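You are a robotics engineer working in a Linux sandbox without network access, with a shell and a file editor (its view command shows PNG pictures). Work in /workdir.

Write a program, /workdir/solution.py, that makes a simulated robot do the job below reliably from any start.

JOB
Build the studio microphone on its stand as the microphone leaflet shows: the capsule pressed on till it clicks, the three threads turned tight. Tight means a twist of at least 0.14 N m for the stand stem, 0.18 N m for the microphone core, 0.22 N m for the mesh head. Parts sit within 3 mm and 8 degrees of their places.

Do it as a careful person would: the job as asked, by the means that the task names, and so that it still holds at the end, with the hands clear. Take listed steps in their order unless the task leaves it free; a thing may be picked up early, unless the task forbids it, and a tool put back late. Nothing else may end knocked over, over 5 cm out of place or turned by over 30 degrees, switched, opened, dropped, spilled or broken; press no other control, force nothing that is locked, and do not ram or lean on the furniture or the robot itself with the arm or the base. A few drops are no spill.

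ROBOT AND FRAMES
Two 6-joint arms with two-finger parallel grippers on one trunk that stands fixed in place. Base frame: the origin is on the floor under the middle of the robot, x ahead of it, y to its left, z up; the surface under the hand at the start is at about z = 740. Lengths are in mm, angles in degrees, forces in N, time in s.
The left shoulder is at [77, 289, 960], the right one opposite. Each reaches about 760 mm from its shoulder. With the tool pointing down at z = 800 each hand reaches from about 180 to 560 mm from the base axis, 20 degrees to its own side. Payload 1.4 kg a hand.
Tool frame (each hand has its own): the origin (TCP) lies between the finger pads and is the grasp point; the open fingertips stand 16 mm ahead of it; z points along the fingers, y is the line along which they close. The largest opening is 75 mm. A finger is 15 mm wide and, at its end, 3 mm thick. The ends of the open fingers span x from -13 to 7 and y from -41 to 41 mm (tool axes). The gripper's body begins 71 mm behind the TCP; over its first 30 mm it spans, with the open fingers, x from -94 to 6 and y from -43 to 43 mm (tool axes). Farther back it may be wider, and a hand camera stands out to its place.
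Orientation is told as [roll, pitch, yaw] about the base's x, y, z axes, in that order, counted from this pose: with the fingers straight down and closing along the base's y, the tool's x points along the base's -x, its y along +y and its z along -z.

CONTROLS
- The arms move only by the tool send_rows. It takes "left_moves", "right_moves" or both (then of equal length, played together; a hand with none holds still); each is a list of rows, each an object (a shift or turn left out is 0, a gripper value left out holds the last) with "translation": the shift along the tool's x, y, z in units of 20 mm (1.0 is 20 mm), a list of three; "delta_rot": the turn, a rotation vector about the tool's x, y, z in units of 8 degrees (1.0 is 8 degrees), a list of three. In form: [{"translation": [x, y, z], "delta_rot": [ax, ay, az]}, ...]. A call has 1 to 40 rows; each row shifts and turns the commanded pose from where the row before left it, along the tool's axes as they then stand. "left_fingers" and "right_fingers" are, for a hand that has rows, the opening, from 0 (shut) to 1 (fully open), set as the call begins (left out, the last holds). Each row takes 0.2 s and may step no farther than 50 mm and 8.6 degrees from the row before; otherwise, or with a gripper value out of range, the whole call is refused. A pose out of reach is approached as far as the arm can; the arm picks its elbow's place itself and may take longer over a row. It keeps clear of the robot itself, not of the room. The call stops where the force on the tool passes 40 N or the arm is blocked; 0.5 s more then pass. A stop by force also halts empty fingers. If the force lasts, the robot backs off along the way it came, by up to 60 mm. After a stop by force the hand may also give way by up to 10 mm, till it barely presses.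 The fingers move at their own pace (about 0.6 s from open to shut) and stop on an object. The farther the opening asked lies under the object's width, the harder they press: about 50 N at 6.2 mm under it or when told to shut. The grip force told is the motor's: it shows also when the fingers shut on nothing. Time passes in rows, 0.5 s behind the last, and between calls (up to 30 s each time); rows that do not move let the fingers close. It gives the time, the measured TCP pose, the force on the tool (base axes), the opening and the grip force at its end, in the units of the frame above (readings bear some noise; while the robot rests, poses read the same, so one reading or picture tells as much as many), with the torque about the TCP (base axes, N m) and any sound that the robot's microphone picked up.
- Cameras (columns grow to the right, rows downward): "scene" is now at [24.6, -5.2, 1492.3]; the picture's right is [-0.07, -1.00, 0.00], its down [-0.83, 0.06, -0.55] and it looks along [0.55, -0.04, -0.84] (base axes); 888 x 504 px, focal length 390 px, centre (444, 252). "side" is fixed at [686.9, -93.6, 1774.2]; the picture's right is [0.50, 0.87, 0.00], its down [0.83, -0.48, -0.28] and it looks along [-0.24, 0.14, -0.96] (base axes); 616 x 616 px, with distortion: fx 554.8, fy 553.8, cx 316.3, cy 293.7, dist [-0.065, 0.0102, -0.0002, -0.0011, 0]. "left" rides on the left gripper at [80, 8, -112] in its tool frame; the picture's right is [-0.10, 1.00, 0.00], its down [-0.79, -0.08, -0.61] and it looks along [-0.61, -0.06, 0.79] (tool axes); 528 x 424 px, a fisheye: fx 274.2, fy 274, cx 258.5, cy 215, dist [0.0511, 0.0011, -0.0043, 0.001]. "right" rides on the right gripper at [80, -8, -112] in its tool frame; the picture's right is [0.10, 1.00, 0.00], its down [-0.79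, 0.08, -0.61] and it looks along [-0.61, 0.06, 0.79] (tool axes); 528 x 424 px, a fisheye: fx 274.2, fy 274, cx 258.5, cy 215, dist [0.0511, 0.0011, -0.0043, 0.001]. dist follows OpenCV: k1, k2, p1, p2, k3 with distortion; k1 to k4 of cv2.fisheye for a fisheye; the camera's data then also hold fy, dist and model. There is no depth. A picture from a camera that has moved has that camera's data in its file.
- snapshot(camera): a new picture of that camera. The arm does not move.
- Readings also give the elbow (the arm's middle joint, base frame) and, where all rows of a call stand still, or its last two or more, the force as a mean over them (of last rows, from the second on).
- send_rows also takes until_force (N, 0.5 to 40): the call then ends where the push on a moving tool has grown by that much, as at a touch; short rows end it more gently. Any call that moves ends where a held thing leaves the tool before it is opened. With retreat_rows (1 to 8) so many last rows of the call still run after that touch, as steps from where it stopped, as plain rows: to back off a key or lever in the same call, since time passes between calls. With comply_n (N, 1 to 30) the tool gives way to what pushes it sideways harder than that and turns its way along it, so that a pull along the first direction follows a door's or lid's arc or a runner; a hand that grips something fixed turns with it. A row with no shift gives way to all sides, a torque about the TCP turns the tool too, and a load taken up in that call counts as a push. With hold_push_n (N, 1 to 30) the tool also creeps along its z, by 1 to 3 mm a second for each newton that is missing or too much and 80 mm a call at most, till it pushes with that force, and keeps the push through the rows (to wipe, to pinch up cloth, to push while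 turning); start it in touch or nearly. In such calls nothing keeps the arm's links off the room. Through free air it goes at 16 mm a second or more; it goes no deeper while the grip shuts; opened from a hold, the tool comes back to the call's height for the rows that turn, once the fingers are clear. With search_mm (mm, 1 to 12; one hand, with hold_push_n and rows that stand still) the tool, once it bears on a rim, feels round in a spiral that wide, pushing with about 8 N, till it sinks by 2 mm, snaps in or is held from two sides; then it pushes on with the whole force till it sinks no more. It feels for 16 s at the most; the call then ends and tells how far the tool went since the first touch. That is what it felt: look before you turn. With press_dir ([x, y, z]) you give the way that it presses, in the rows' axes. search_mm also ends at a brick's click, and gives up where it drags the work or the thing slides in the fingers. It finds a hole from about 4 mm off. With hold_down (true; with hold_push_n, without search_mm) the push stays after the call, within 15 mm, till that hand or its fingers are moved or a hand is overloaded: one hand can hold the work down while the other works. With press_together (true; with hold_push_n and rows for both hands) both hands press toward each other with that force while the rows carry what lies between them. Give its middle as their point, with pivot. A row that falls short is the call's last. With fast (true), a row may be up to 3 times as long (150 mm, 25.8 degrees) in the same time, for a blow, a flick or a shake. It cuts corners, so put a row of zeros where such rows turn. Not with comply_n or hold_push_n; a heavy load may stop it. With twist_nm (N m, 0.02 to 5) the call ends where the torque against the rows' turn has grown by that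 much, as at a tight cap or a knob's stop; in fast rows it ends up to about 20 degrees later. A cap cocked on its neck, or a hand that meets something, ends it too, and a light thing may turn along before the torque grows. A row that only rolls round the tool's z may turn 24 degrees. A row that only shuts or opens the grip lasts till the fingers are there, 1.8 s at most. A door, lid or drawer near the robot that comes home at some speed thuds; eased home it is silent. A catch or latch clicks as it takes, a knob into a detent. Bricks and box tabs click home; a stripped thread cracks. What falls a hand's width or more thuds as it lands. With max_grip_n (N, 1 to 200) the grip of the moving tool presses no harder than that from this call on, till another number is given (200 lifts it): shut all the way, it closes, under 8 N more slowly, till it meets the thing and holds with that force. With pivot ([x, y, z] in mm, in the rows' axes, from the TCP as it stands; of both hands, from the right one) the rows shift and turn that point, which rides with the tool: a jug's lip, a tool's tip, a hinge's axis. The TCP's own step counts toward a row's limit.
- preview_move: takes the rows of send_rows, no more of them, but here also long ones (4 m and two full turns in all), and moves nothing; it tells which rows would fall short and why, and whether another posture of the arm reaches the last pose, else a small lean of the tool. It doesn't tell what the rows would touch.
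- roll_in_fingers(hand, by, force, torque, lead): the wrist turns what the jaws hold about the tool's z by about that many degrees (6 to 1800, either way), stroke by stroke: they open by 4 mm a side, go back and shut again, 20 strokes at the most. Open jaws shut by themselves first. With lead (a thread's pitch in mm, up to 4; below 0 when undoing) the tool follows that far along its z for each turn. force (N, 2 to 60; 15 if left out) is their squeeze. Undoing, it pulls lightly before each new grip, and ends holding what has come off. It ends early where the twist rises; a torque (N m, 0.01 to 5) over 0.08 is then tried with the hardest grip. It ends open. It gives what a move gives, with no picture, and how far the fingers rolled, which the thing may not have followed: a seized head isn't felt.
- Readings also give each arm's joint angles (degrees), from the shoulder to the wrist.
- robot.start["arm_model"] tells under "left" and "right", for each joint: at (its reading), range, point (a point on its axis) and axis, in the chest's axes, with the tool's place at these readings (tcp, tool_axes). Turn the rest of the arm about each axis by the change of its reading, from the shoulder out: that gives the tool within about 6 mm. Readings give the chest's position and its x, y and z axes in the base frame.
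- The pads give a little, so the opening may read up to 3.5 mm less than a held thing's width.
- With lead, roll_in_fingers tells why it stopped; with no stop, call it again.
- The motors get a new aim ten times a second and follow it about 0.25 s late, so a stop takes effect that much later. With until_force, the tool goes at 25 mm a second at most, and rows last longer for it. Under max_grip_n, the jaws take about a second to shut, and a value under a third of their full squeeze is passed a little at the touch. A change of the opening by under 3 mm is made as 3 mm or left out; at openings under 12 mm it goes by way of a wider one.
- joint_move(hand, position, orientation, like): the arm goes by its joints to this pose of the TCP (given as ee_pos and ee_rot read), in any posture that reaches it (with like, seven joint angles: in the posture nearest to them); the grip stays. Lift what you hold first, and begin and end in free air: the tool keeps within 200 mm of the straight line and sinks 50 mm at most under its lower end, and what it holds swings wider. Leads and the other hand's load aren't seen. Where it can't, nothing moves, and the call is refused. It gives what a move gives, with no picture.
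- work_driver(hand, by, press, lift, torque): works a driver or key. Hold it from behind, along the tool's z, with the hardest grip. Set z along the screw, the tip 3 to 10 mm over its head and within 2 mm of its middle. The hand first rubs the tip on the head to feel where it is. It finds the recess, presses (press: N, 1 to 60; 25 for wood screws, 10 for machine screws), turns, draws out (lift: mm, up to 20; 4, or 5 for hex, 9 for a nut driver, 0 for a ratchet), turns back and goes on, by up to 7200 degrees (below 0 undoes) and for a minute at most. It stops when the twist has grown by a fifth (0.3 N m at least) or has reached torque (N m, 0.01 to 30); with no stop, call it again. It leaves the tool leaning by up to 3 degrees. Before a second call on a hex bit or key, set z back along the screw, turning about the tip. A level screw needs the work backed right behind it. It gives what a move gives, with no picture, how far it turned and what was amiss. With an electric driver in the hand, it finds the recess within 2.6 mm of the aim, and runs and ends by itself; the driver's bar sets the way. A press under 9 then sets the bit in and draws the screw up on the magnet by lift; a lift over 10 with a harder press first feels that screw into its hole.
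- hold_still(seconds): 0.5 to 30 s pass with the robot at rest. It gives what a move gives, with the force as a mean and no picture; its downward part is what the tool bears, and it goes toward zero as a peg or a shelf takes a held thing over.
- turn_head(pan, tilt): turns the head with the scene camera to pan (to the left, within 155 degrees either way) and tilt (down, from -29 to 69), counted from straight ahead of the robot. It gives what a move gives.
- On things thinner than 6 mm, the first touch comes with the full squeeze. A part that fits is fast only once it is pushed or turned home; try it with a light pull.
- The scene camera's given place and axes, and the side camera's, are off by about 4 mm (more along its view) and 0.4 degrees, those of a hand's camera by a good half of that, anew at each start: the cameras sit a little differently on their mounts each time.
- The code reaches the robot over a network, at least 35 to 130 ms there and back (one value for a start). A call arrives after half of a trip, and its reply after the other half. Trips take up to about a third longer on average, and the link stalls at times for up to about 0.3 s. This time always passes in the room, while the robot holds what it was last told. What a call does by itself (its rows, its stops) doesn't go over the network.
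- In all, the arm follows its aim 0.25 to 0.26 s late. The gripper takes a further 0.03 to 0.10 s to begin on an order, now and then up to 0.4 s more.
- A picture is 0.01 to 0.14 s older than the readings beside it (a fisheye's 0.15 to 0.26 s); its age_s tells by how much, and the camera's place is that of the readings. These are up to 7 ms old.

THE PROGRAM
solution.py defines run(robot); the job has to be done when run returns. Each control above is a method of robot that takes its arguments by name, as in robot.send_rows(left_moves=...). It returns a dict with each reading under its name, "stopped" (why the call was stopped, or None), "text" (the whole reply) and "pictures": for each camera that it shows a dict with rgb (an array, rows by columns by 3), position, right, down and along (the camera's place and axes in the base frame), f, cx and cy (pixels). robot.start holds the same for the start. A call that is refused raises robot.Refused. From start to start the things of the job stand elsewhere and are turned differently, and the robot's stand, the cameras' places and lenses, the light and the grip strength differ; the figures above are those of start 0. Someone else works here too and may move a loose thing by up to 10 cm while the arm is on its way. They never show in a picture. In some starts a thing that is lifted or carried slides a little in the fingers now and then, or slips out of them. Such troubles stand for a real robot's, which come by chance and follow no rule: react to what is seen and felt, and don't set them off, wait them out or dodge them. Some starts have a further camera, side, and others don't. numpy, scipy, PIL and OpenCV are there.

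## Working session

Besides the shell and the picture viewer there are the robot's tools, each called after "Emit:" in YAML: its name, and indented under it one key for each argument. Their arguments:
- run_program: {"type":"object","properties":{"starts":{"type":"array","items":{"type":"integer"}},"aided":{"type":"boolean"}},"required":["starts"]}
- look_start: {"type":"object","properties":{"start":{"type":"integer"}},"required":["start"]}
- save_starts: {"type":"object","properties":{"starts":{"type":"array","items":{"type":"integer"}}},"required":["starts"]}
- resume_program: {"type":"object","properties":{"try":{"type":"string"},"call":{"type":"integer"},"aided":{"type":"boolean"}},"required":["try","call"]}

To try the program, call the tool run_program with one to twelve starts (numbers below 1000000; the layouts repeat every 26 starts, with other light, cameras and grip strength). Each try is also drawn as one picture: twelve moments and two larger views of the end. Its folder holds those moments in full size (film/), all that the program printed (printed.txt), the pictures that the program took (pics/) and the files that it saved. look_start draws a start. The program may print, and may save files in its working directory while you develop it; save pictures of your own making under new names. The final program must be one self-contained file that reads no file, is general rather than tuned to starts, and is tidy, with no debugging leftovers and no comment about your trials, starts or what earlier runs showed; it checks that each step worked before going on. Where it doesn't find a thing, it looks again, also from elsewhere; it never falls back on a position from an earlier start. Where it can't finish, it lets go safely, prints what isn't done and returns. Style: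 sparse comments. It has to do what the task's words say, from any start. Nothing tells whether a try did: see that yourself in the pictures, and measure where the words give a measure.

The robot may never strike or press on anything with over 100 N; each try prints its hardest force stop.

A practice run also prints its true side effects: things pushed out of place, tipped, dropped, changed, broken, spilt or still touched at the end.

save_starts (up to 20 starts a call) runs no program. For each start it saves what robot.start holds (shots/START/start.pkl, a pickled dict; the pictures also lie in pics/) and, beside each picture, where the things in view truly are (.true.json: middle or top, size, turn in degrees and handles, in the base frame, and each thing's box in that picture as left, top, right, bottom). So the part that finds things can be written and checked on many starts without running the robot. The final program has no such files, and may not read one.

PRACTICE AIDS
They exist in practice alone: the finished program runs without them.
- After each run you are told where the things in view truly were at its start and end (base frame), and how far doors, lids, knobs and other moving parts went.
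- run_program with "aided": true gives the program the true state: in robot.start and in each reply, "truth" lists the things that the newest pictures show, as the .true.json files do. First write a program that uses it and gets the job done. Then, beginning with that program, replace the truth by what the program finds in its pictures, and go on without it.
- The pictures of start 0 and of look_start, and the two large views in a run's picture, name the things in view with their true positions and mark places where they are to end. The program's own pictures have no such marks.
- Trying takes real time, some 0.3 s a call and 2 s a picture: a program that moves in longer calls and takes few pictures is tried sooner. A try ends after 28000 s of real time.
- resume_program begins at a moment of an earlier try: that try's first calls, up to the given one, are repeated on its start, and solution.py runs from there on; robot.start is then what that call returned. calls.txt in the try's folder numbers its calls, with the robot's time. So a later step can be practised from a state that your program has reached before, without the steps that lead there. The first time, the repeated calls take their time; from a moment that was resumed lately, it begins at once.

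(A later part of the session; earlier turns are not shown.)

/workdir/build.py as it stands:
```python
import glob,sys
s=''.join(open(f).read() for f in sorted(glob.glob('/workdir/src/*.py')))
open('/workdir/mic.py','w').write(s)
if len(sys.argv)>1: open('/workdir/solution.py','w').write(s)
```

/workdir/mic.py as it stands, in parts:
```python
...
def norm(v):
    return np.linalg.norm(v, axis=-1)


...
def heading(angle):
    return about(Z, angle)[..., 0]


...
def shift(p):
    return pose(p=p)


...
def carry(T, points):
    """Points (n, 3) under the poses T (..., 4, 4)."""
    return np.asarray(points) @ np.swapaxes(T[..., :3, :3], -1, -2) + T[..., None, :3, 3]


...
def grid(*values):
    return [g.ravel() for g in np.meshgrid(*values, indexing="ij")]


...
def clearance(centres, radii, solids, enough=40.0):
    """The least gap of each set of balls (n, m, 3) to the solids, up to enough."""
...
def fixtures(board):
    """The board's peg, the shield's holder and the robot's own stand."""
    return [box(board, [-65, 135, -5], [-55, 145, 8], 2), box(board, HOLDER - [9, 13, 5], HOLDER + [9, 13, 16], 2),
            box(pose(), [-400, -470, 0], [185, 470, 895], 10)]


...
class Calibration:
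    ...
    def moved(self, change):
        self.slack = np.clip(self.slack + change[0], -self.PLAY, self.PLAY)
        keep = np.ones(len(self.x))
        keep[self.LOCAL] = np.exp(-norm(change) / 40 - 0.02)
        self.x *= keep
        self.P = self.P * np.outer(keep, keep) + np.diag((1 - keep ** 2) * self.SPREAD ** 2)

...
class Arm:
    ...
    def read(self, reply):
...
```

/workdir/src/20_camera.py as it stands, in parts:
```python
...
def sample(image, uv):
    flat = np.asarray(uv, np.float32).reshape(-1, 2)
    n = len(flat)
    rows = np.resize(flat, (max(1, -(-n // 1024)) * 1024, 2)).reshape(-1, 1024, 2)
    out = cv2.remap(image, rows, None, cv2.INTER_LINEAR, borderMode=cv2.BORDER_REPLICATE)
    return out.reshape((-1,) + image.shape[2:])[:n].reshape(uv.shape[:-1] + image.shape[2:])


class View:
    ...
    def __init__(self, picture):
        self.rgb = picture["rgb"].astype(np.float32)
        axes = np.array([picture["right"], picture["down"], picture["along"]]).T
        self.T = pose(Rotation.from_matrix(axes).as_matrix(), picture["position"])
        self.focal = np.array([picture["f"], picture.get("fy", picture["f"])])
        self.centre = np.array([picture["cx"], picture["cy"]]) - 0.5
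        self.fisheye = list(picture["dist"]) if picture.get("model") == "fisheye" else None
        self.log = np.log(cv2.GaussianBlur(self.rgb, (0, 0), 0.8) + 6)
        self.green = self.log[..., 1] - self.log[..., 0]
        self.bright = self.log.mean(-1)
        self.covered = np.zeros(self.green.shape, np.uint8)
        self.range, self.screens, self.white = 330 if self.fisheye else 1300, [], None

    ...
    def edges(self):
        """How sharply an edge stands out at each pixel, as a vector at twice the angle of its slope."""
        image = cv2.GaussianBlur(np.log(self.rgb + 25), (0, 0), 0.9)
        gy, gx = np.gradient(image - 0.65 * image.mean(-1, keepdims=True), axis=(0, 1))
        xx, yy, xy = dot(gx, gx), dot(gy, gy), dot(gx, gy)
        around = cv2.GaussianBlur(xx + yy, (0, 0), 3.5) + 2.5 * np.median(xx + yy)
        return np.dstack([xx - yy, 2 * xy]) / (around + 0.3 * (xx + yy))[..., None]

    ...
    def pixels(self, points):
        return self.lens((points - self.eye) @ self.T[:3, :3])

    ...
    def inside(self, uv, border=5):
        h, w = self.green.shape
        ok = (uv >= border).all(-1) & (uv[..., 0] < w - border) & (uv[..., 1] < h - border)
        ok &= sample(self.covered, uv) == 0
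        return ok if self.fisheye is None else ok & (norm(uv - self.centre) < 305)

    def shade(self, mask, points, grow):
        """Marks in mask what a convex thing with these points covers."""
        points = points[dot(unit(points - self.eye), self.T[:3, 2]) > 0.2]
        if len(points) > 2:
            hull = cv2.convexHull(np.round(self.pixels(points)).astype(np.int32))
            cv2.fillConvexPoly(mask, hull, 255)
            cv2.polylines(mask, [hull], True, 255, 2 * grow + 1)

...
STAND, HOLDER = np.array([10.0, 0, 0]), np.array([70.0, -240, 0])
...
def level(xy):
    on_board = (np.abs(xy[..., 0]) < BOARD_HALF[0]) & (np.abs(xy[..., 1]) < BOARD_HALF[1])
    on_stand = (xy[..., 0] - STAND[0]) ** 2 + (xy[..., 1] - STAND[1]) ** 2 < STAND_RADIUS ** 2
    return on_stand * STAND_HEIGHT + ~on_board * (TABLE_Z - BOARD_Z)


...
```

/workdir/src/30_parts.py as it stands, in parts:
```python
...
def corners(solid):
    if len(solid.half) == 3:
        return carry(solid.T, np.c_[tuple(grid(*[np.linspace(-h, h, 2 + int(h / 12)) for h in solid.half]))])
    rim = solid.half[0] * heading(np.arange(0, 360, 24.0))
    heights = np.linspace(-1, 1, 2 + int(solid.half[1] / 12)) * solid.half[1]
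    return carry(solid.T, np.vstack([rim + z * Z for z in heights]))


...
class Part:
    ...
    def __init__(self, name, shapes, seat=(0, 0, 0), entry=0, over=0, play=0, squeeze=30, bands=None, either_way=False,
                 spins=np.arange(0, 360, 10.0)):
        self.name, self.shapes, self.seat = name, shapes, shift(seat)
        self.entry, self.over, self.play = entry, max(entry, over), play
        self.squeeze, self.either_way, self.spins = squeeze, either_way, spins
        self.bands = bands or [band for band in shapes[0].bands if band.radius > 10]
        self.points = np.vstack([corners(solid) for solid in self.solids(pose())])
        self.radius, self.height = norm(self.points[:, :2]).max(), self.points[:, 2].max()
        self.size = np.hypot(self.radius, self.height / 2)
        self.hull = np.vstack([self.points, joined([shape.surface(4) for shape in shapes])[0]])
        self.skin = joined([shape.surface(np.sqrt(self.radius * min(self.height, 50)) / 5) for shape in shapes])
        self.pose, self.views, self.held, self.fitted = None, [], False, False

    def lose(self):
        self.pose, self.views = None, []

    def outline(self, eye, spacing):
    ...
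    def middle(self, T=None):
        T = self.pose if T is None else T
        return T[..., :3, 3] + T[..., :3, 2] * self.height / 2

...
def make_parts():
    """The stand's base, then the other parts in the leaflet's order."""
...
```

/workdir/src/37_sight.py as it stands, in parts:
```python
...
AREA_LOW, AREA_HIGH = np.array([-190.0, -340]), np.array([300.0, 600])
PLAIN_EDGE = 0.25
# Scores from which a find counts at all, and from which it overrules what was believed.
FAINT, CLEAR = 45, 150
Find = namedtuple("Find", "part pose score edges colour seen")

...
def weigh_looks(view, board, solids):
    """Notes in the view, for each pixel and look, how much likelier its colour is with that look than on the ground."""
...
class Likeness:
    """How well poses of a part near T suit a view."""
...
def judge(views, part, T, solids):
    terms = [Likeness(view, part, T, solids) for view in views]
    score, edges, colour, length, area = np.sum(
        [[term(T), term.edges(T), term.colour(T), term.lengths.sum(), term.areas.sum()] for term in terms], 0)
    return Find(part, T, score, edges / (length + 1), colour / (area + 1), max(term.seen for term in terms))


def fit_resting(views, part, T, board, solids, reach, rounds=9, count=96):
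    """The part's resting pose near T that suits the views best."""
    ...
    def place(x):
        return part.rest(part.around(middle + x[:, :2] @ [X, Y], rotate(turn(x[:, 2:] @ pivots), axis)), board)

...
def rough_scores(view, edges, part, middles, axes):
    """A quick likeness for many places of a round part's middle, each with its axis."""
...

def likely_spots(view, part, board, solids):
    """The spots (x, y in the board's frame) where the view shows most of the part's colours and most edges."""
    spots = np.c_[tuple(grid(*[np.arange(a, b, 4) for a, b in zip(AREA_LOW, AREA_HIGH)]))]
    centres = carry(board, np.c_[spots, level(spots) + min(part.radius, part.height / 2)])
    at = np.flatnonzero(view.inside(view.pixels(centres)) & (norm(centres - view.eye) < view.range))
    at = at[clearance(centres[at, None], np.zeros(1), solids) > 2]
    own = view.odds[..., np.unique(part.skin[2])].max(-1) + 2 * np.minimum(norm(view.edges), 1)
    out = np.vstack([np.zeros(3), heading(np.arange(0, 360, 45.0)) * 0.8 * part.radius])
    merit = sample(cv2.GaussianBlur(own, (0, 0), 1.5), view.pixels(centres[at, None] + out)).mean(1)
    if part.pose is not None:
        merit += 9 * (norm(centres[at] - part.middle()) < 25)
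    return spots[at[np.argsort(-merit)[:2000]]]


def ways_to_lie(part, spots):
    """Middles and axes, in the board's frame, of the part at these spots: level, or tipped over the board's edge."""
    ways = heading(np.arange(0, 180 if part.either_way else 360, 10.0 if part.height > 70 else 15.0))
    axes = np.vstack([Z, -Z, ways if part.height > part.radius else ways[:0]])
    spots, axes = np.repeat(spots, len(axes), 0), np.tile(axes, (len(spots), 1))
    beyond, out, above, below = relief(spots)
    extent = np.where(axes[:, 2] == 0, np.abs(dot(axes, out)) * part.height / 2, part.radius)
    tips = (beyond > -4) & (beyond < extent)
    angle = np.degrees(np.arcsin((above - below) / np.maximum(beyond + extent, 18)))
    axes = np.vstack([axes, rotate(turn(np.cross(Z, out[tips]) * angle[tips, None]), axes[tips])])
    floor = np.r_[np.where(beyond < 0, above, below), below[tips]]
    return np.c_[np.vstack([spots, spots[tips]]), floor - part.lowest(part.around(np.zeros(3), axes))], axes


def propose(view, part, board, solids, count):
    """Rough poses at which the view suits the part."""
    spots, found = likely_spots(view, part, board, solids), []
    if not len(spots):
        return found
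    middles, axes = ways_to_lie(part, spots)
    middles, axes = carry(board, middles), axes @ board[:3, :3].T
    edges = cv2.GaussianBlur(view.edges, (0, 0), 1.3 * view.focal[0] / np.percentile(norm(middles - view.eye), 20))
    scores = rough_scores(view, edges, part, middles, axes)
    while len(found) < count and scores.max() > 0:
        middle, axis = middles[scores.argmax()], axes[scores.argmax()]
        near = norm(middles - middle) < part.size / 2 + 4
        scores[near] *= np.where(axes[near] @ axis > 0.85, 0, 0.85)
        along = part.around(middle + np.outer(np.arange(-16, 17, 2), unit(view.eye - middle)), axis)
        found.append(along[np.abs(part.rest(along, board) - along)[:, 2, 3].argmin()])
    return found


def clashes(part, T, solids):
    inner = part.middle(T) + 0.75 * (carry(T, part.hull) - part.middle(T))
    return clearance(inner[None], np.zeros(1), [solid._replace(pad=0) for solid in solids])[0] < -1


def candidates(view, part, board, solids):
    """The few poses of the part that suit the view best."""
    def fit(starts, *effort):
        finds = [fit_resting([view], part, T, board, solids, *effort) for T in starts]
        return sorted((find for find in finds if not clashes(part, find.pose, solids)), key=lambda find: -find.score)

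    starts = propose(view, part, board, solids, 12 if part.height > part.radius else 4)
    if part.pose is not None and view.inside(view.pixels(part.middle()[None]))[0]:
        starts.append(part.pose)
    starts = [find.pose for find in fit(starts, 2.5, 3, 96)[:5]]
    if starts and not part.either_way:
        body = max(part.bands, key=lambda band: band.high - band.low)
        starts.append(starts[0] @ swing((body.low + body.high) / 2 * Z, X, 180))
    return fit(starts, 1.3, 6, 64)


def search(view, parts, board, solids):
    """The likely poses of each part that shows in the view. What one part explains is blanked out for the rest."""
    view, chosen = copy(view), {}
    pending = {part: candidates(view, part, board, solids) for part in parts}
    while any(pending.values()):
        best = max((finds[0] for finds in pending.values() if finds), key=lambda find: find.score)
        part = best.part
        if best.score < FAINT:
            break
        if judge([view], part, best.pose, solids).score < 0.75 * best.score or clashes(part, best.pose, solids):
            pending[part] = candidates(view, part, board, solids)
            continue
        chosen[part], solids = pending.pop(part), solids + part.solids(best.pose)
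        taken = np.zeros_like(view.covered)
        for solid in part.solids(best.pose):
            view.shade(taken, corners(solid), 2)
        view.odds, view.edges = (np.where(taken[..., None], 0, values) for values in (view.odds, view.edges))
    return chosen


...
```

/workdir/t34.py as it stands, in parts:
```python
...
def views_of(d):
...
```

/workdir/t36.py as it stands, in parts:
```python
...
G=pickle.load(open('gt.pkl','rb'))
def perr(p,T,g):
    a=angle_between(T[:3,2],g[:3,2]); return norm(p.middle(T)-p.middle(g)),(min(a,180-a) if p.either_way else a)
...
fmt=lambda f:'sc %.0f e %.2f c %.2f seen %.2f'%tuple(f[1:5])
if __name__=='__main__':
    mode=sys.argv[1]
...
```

```bash
cd /workdir; pkill -f t38.py; python3 - <<'EOF'
s=open('src/37_sight.py').read()
s=s.replace("# Scores from which a find counts at all, and from which it overrules what was believed.\nFAINT, CLEAR = 45, 150\n","# Scores from which a find counts at all, and from which it needs no second view.\nFAINT, CLEAR = 45, 130\n")
a=s.index('def likely_spots'); b=s.index('def ways_to_lie')
s=s[:a]+'''def likely_spots(view, part, board, solids, within):
    """The spots (x, y in the board's frame) where the view shows most of the part's colours and most edges."""
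    spots = np.c_[tuple(grid(*[np.arange(a, b, 4) for a, b in zip(AREA_LOW, AREA_HIGH)]))]
    centres = carry(board, np.c_[spots, level(spots) + min(part.radius, part.height / 2)])
    near = norm(centres - part.middle()) < within if within else norm(centres - view.eye) < view.range
    at = np.flatnonzero(near & view.inside(view.pixels(centres)))
    at = at[clearance(centres[at, None], np.zeros(1), solids) > 2]
    own = view.odds[..., np.unique(part.skin[2])].max(-1) + 2 * np.minimum(norm(view.edges), 1)
    out = np.vstack([np.zeros(3), heading(np.arange(0, 360, 45.0)) * 0.8 * part.radius])
    merit = sample(cv2.GaussianBlur(own, (0, 0), 1.5), view.pixels(centres[at, None] + out)).mean(1)
    return spots[at[np.argsort(-merit)[:1500]]]


'''+s[b:]
s=s.replace("def propose(view, part, board, solids, count):","def propose(view, part, board, solids, within):").replace("likely_spots(view, part, board, solids), []","likely_spots(view, part, board, solids, within), []")
s=s.replace("    scores = rough_scores(view, edges, part, middles, axes)\n    while len(found) < count and","    scores = np.concatenate([rough_scores(view, edges, part, middles[k:k + 4000], axes[k:k + 4000])\n                             for k in range(0, len(axes), 4000)])\n    while len(found) < (10 if part.height > part.radius else 4) and")
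s=s.replace('''def candidates(view, part, board, solids):
    """The few poses of the part that suit the view best."""''','''def candidates(view, part, board, solids, within=None):
    """The few poses of the part that suit the view best: anywhere, or within this distance of its believed place."""''')
s=s.replace('''    starts = propose(view, part, board, solids, 12 if part.height > part.radius else 4)
    if part.pose is not None and view.inside(view.pixels(part.middle()[None]))[0]:
        starts.append(part.pose)
''','''    starts = propose(view, part, board, solids, within) + [part.pose] * bool(within)
''')
a=s.index('def search')
s=s[:a]+'''def blanked(view, solids):
    """A copy of the view in which these solids give no evidence."""
    view, taken = copy(view), np.zeros_like(view.covered)
    for solid in solids:
        view.shade(taken, corners(solid), 2)
    view.odds, view.edges = (np.where(taken[..., None], 0, values) for values in (view.odds, view.edges))
    return view


def search(view, parts, board, solids):
    """Where the parts show in the view. Each place goes to the part that explains it best."""
    pending, chosen = {part: candidates(view, part, board, solids) for part in parts}, []
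    while any(pending.values()):
        best = max((finds[0] for finds in pending.values() if finds), key=lambda find: find.score)
        part = best.part
        if best.score < FAINT:
            break
        if judge([view], part, best.pose, solids).score < 0.75 * best.score or clashes(part, best.pose, solids):
            pending[part] = candidates(view, part, board, solids)
        else:
            chosen.append(pending.pop(part)[0])
            view, solids = blanked(view, part.solids(best.pose)), solids + part.solids(best.pose)
    return chosen


class Layout:
    """What is known of the board and the things on it, and the pictures taken since anything was moved."""

    def __init__(self, board):
        self.board, self.views = board, []
        self.base, *self.parts = make_parts()
        self.shield = self.parts[-1]
        self.base.pose, self.base.fitted, self.base.doubt = board @ shift(STAND), True, 1.5
        self.shield.pose, self.shield.doubt = board @ shift(HOLDER), 5

    def loose(self):
        return [part for part in self.parts[:-1] if not part.fitted and not part.held]

    def solids(self, *without):
        """The fixtures and all parts but the given ones."""
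        parts = [part for part in [self.base] + self.parts if part.pose is not None and part not in without]
        return fixtures(self.board) + [solid for part in parts for solid in part.solids(pad=part.doubt)]

    def note(self, view):
        weigh_looks(view, self.board, self.solids(*self.loose()) + view.screens)
        self.views = self.views[:1] + self.views[1:][-7:] + [view]

    def survey(self, view):
        """Places all loose parts by one picture from the head."""
        self.views = []
        self.note(view)
        for find in search(view, self.loose(), self.board, self.solids(*self.loose()) + view.screens):
            find.part.pose, find.part.doubt = find.pose if find.score > CLEAR else None, 4

    def showing(self, part, T, count):
        """The nearest views that show the part at T."""
        views = [view for view in self.views if norm(part.middle(T) - view.eye) < view.range
                 and Likeness(view, part, T, self.solids(part)).seen > 0.5]
        return views[:1] + sorted(views[1:], key=lambda view: norm(part.middle(T) - view.eye))[:count - 1]

    def refit(self, part, T, reach):
        views = self.showing(part, T, 4)
        return fit_resting(views, part, T, self.board, self.solids(part), reach, 6, 64) if views else Find(part, T, 0, 0, 0, 0)

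    def seek(self, part, shunned):
        """Places the part where the views agree on it best, away from the shunned solids."""
        others = [solid for other in self.loose() if other is not part and other.pose is not None for solid in other.solids()]
        views, solids = self.views, self.solids(part) + shunned
        self.views = [blanked(view, others) for view in views]
        finds = [self.refit(part, find.pose, 2) for view in self.views
                 for find in candidates(view, part, self.board, solids + view.screens)[:3]]
        self.views, best = views, max(finds, key=lambda find: find.score, default=None)
        part.pose, part.doubt = best.pose if best and best.score > FAINT else None, 4

    def confirm(self, part, view):
        """Refines the part's pose and its neighbours' by a close view. False where the part isn't there."""
        self.note(view)
        solids = self.solids(part) + view.screens
        finds = candidates(view, part, self.board, solids, 25)
        if not finds:
            return False
        best = max((self.refit(part, T, 1.3) for T in [part.pose] + [find.pose for find in finds[:3]]),
                   key=lambda find: find.score)
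        here = fit_resting([view], part, best.pose, self.board, solids, 0.8, 3, 64)
        if here.score < 0.5 * finds[0].score:
            best = here = finds[0]
        self.last = here, best
        if here.edges < 0.45 or here.colour < -1.1:
            return False
        part.pose, part.doubt = best.pose, 0
        for other in self.loose():
            if other is not part and other.pose is not None and norm(other.middle() - part.middle()) < 150:
                find = self.refit(other, other.pose, 2)
                other.pose, other.doubt = find.pose, 1 if find.edges > 0.5 else 4
        return True
'''
open('src/37_sight.py','w').write(s)
s=open('src/30_parts.py').read()
s=s.replace("        self.pose, self.views, self.held, self.fitted = None, [], False, False\n\n    def lose(self):\n        self.pose, self.views = None, []\n","        self.pose, self.doubt, self.held, self.fitted = None, 0, False, False\n")
open('src/30_parts.py','w').write(s)
s=open('src/20_camera.py').read()
s=s.replace("= 330 if self.fisheye","= 520 if self.fisheye")
open('src/20_camera.py','w').write(s)
EOF
python3 build.py; cat > t38.py <<'EOF'
from t36 import *
def seq(i):
    d=D[i]; V=views_of(d); L=Layout(d['board']); out=[]; t0=time.time(); W=[l.get('what','head') for l in d['log']]; stats=[]
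    def rep(tag,j,ps,lim):
        for p in ps:
            g=G.get((i,j,p.name))
            if g is None: continue
            if p.pose is None: out.append('%d %s %s LOST'%(d['s'],tag,p.name)); continue
            e=perr(p,p.pose,g)
            if e[0]>lim[0] or e[1]>lim[1]: out.append('%d %s %s %.0fmm %.0fdeg'%(d['s'],tag,p.name,*e))
    L.survey(V[0]); rep('head',0,L.parts[1:-1],(10,35)); t1=time.time()
    for j,w in enumerate(W):
        if w=='survey': L.note(V[j])
    for p in L.loose():
        if p.pose is None: L.seek(p,[]); rep('seek',0,[p],(6,20))
    t2=time.time(); n=0
    for p in L.loose():
        L.views=[V[0]]
        for j,w in enumerate(W):
            if w!=p.name or p.pose is None: continue
            L.last=None; ok=L.confirm(p,V[j]); n+=1
            if not ok: out.append('%d/%d %s REFUTED %s'%(d['s'],j,p.name,L.last and fmt(L.last[0][1:])))
            else: rep('/%d'%j,j,[p],(2.5,6)); stats.append((p.name,L.last[0].edges,L.last[0].colour,L.last[0].score))
    return out+['   %.1f %.1f %.1f'%(t1-t0,t2-t1,(time.time()-t2)/n)],stats
if __name__=='__main__':
    I=[i for i,d in enumerate(D) if len(sys.argv)<2 or str(d['s']) in sys.argv]; S=[]
    with mp.Pool(2) as P:
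        for o,s in P.imap(seq,I): print('\n'.join(o),flush=True); S+=s
    np.set_printoptions(precision=2)
    for n in NAMES:
        A=np.array([s[1:] for s in S if s[0]==n])
        if len(A): print(n,A.min(0),np.median(A,0))
EOF
time timeout 560 python3 t38.py > t38.out 2>&1; cat t38.out
```

```text
0 /17 mesh head 3mm 0deg
0/18 mesh head REFUTED sc -63 e 0.17 c -0.79 seen 0.97
   5.0 6.0 1.1
3 head mesh head 0mm 179deg
   5.3 5.7 1.3
   5.0 6.1 1.4
11 seek stand stem 11mm 22deg
11 /4 rubber damper 1mm 8deg
11/15 capsule REFUTED sc -37 e 0.10 c -1.29 seen 1.00
   4.8 6.3 1.4
   5.6 7.1 1.5
14 head microphone core 14mm 8deg
14 /17 mesh head 4mm 0deg
   5.5 6.7 1.3
18 head microphone core LOST
18/14 trim ring REFUTED sc -67 e 0.10 c -1.77 seen 1.00
   5.8 11.1 1.4
2 /4 stand stem 4mm 3deg
2/6 rubber damper REFUTED sc 0 e 0.00 c 0.00 seen 0.00
2/16 trim ring REFUTED sc 0 e 0.00 c 0.00 seen 0.00
   5.1 5.6 1.3
20 /3 stand stem 2mm 6deg
   5.6 6.3 1.2
21 head capsule 3mm 85deg
21 /3 stand stem 4mm 7deg
   5.2 6.2 1.3
   5.0 6.3 1.4
   5.1 6.7 1.3
5 /9 stand stem 3mm 5deg
   5.2 6.7 1.4
stand stem [ 0.6  -0.18 93.16] [  0.78   0.62 130.96]
rubber damper [  1.01  -0.82 114.94] [  1.24   0.86 187.27]
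microphone core [  0.52  -0.5  133.35] [  0.71   0.23 193.54]
sleeve [  0.92  -0.9  190.25] [  1.07   1.06 310.55]
trim ring [  0.86   0.   192.17] [  1.09   1.18 267.95]
capsule [  0.89  -0.26 128.04] [  1.09   0.54 155.2 ]
mesh head [ 0.58 -0.43 86.35] [  0.83   0.78 260.  ]
real	3m29.370s
user	6m23.696s
sys	0m1.390s
```

```bash
cd /workdir; ls; ls src; wc -l src/*
```

```text
__pycache__
build.py
collect.py
colours.pkl
cols.npy
data.py
det_close.pkl
det_head.pkl
dev.py
fing.npy
fits.pkl
gt.pkl
kin.py
mic.py
mont.py
old
ov.py
pics
runs
shots
solution.py
src
start0
t1.py
t10.py
t11.py
t12.py
t13.py
t14.py
t15.py
t16.py
t17.py
t18.py
t2.py
t20.py
t21.py
t22.py
t23.py
t24.py
t25.py
t26.py
t27.py
t28.py
t3.py
t30.py
t31.py
t32.py
t33.py
t34.py
t35.py
t36.py
t37.py
t38.out
t38.py
t4.py
t5.py
t6.py
t7.py
t8.py
t9.py
vis0.py
x_stem.py
xs.py
10_geometry.py
20_camera.py
30_parts.py
35_room.py
37_sight.py
40_arm.py
50_grasp.py
60_bench.py
  210 src/10_geometry.py
  240 src/20_camera.py
  181 src/30_parts.py
   71 src/35_room.py
  342 src/37_sight.py
  317 src/40_arm.py
  136 src/50_grasp.py
   80 src/60_bench.py
 1577 total
```

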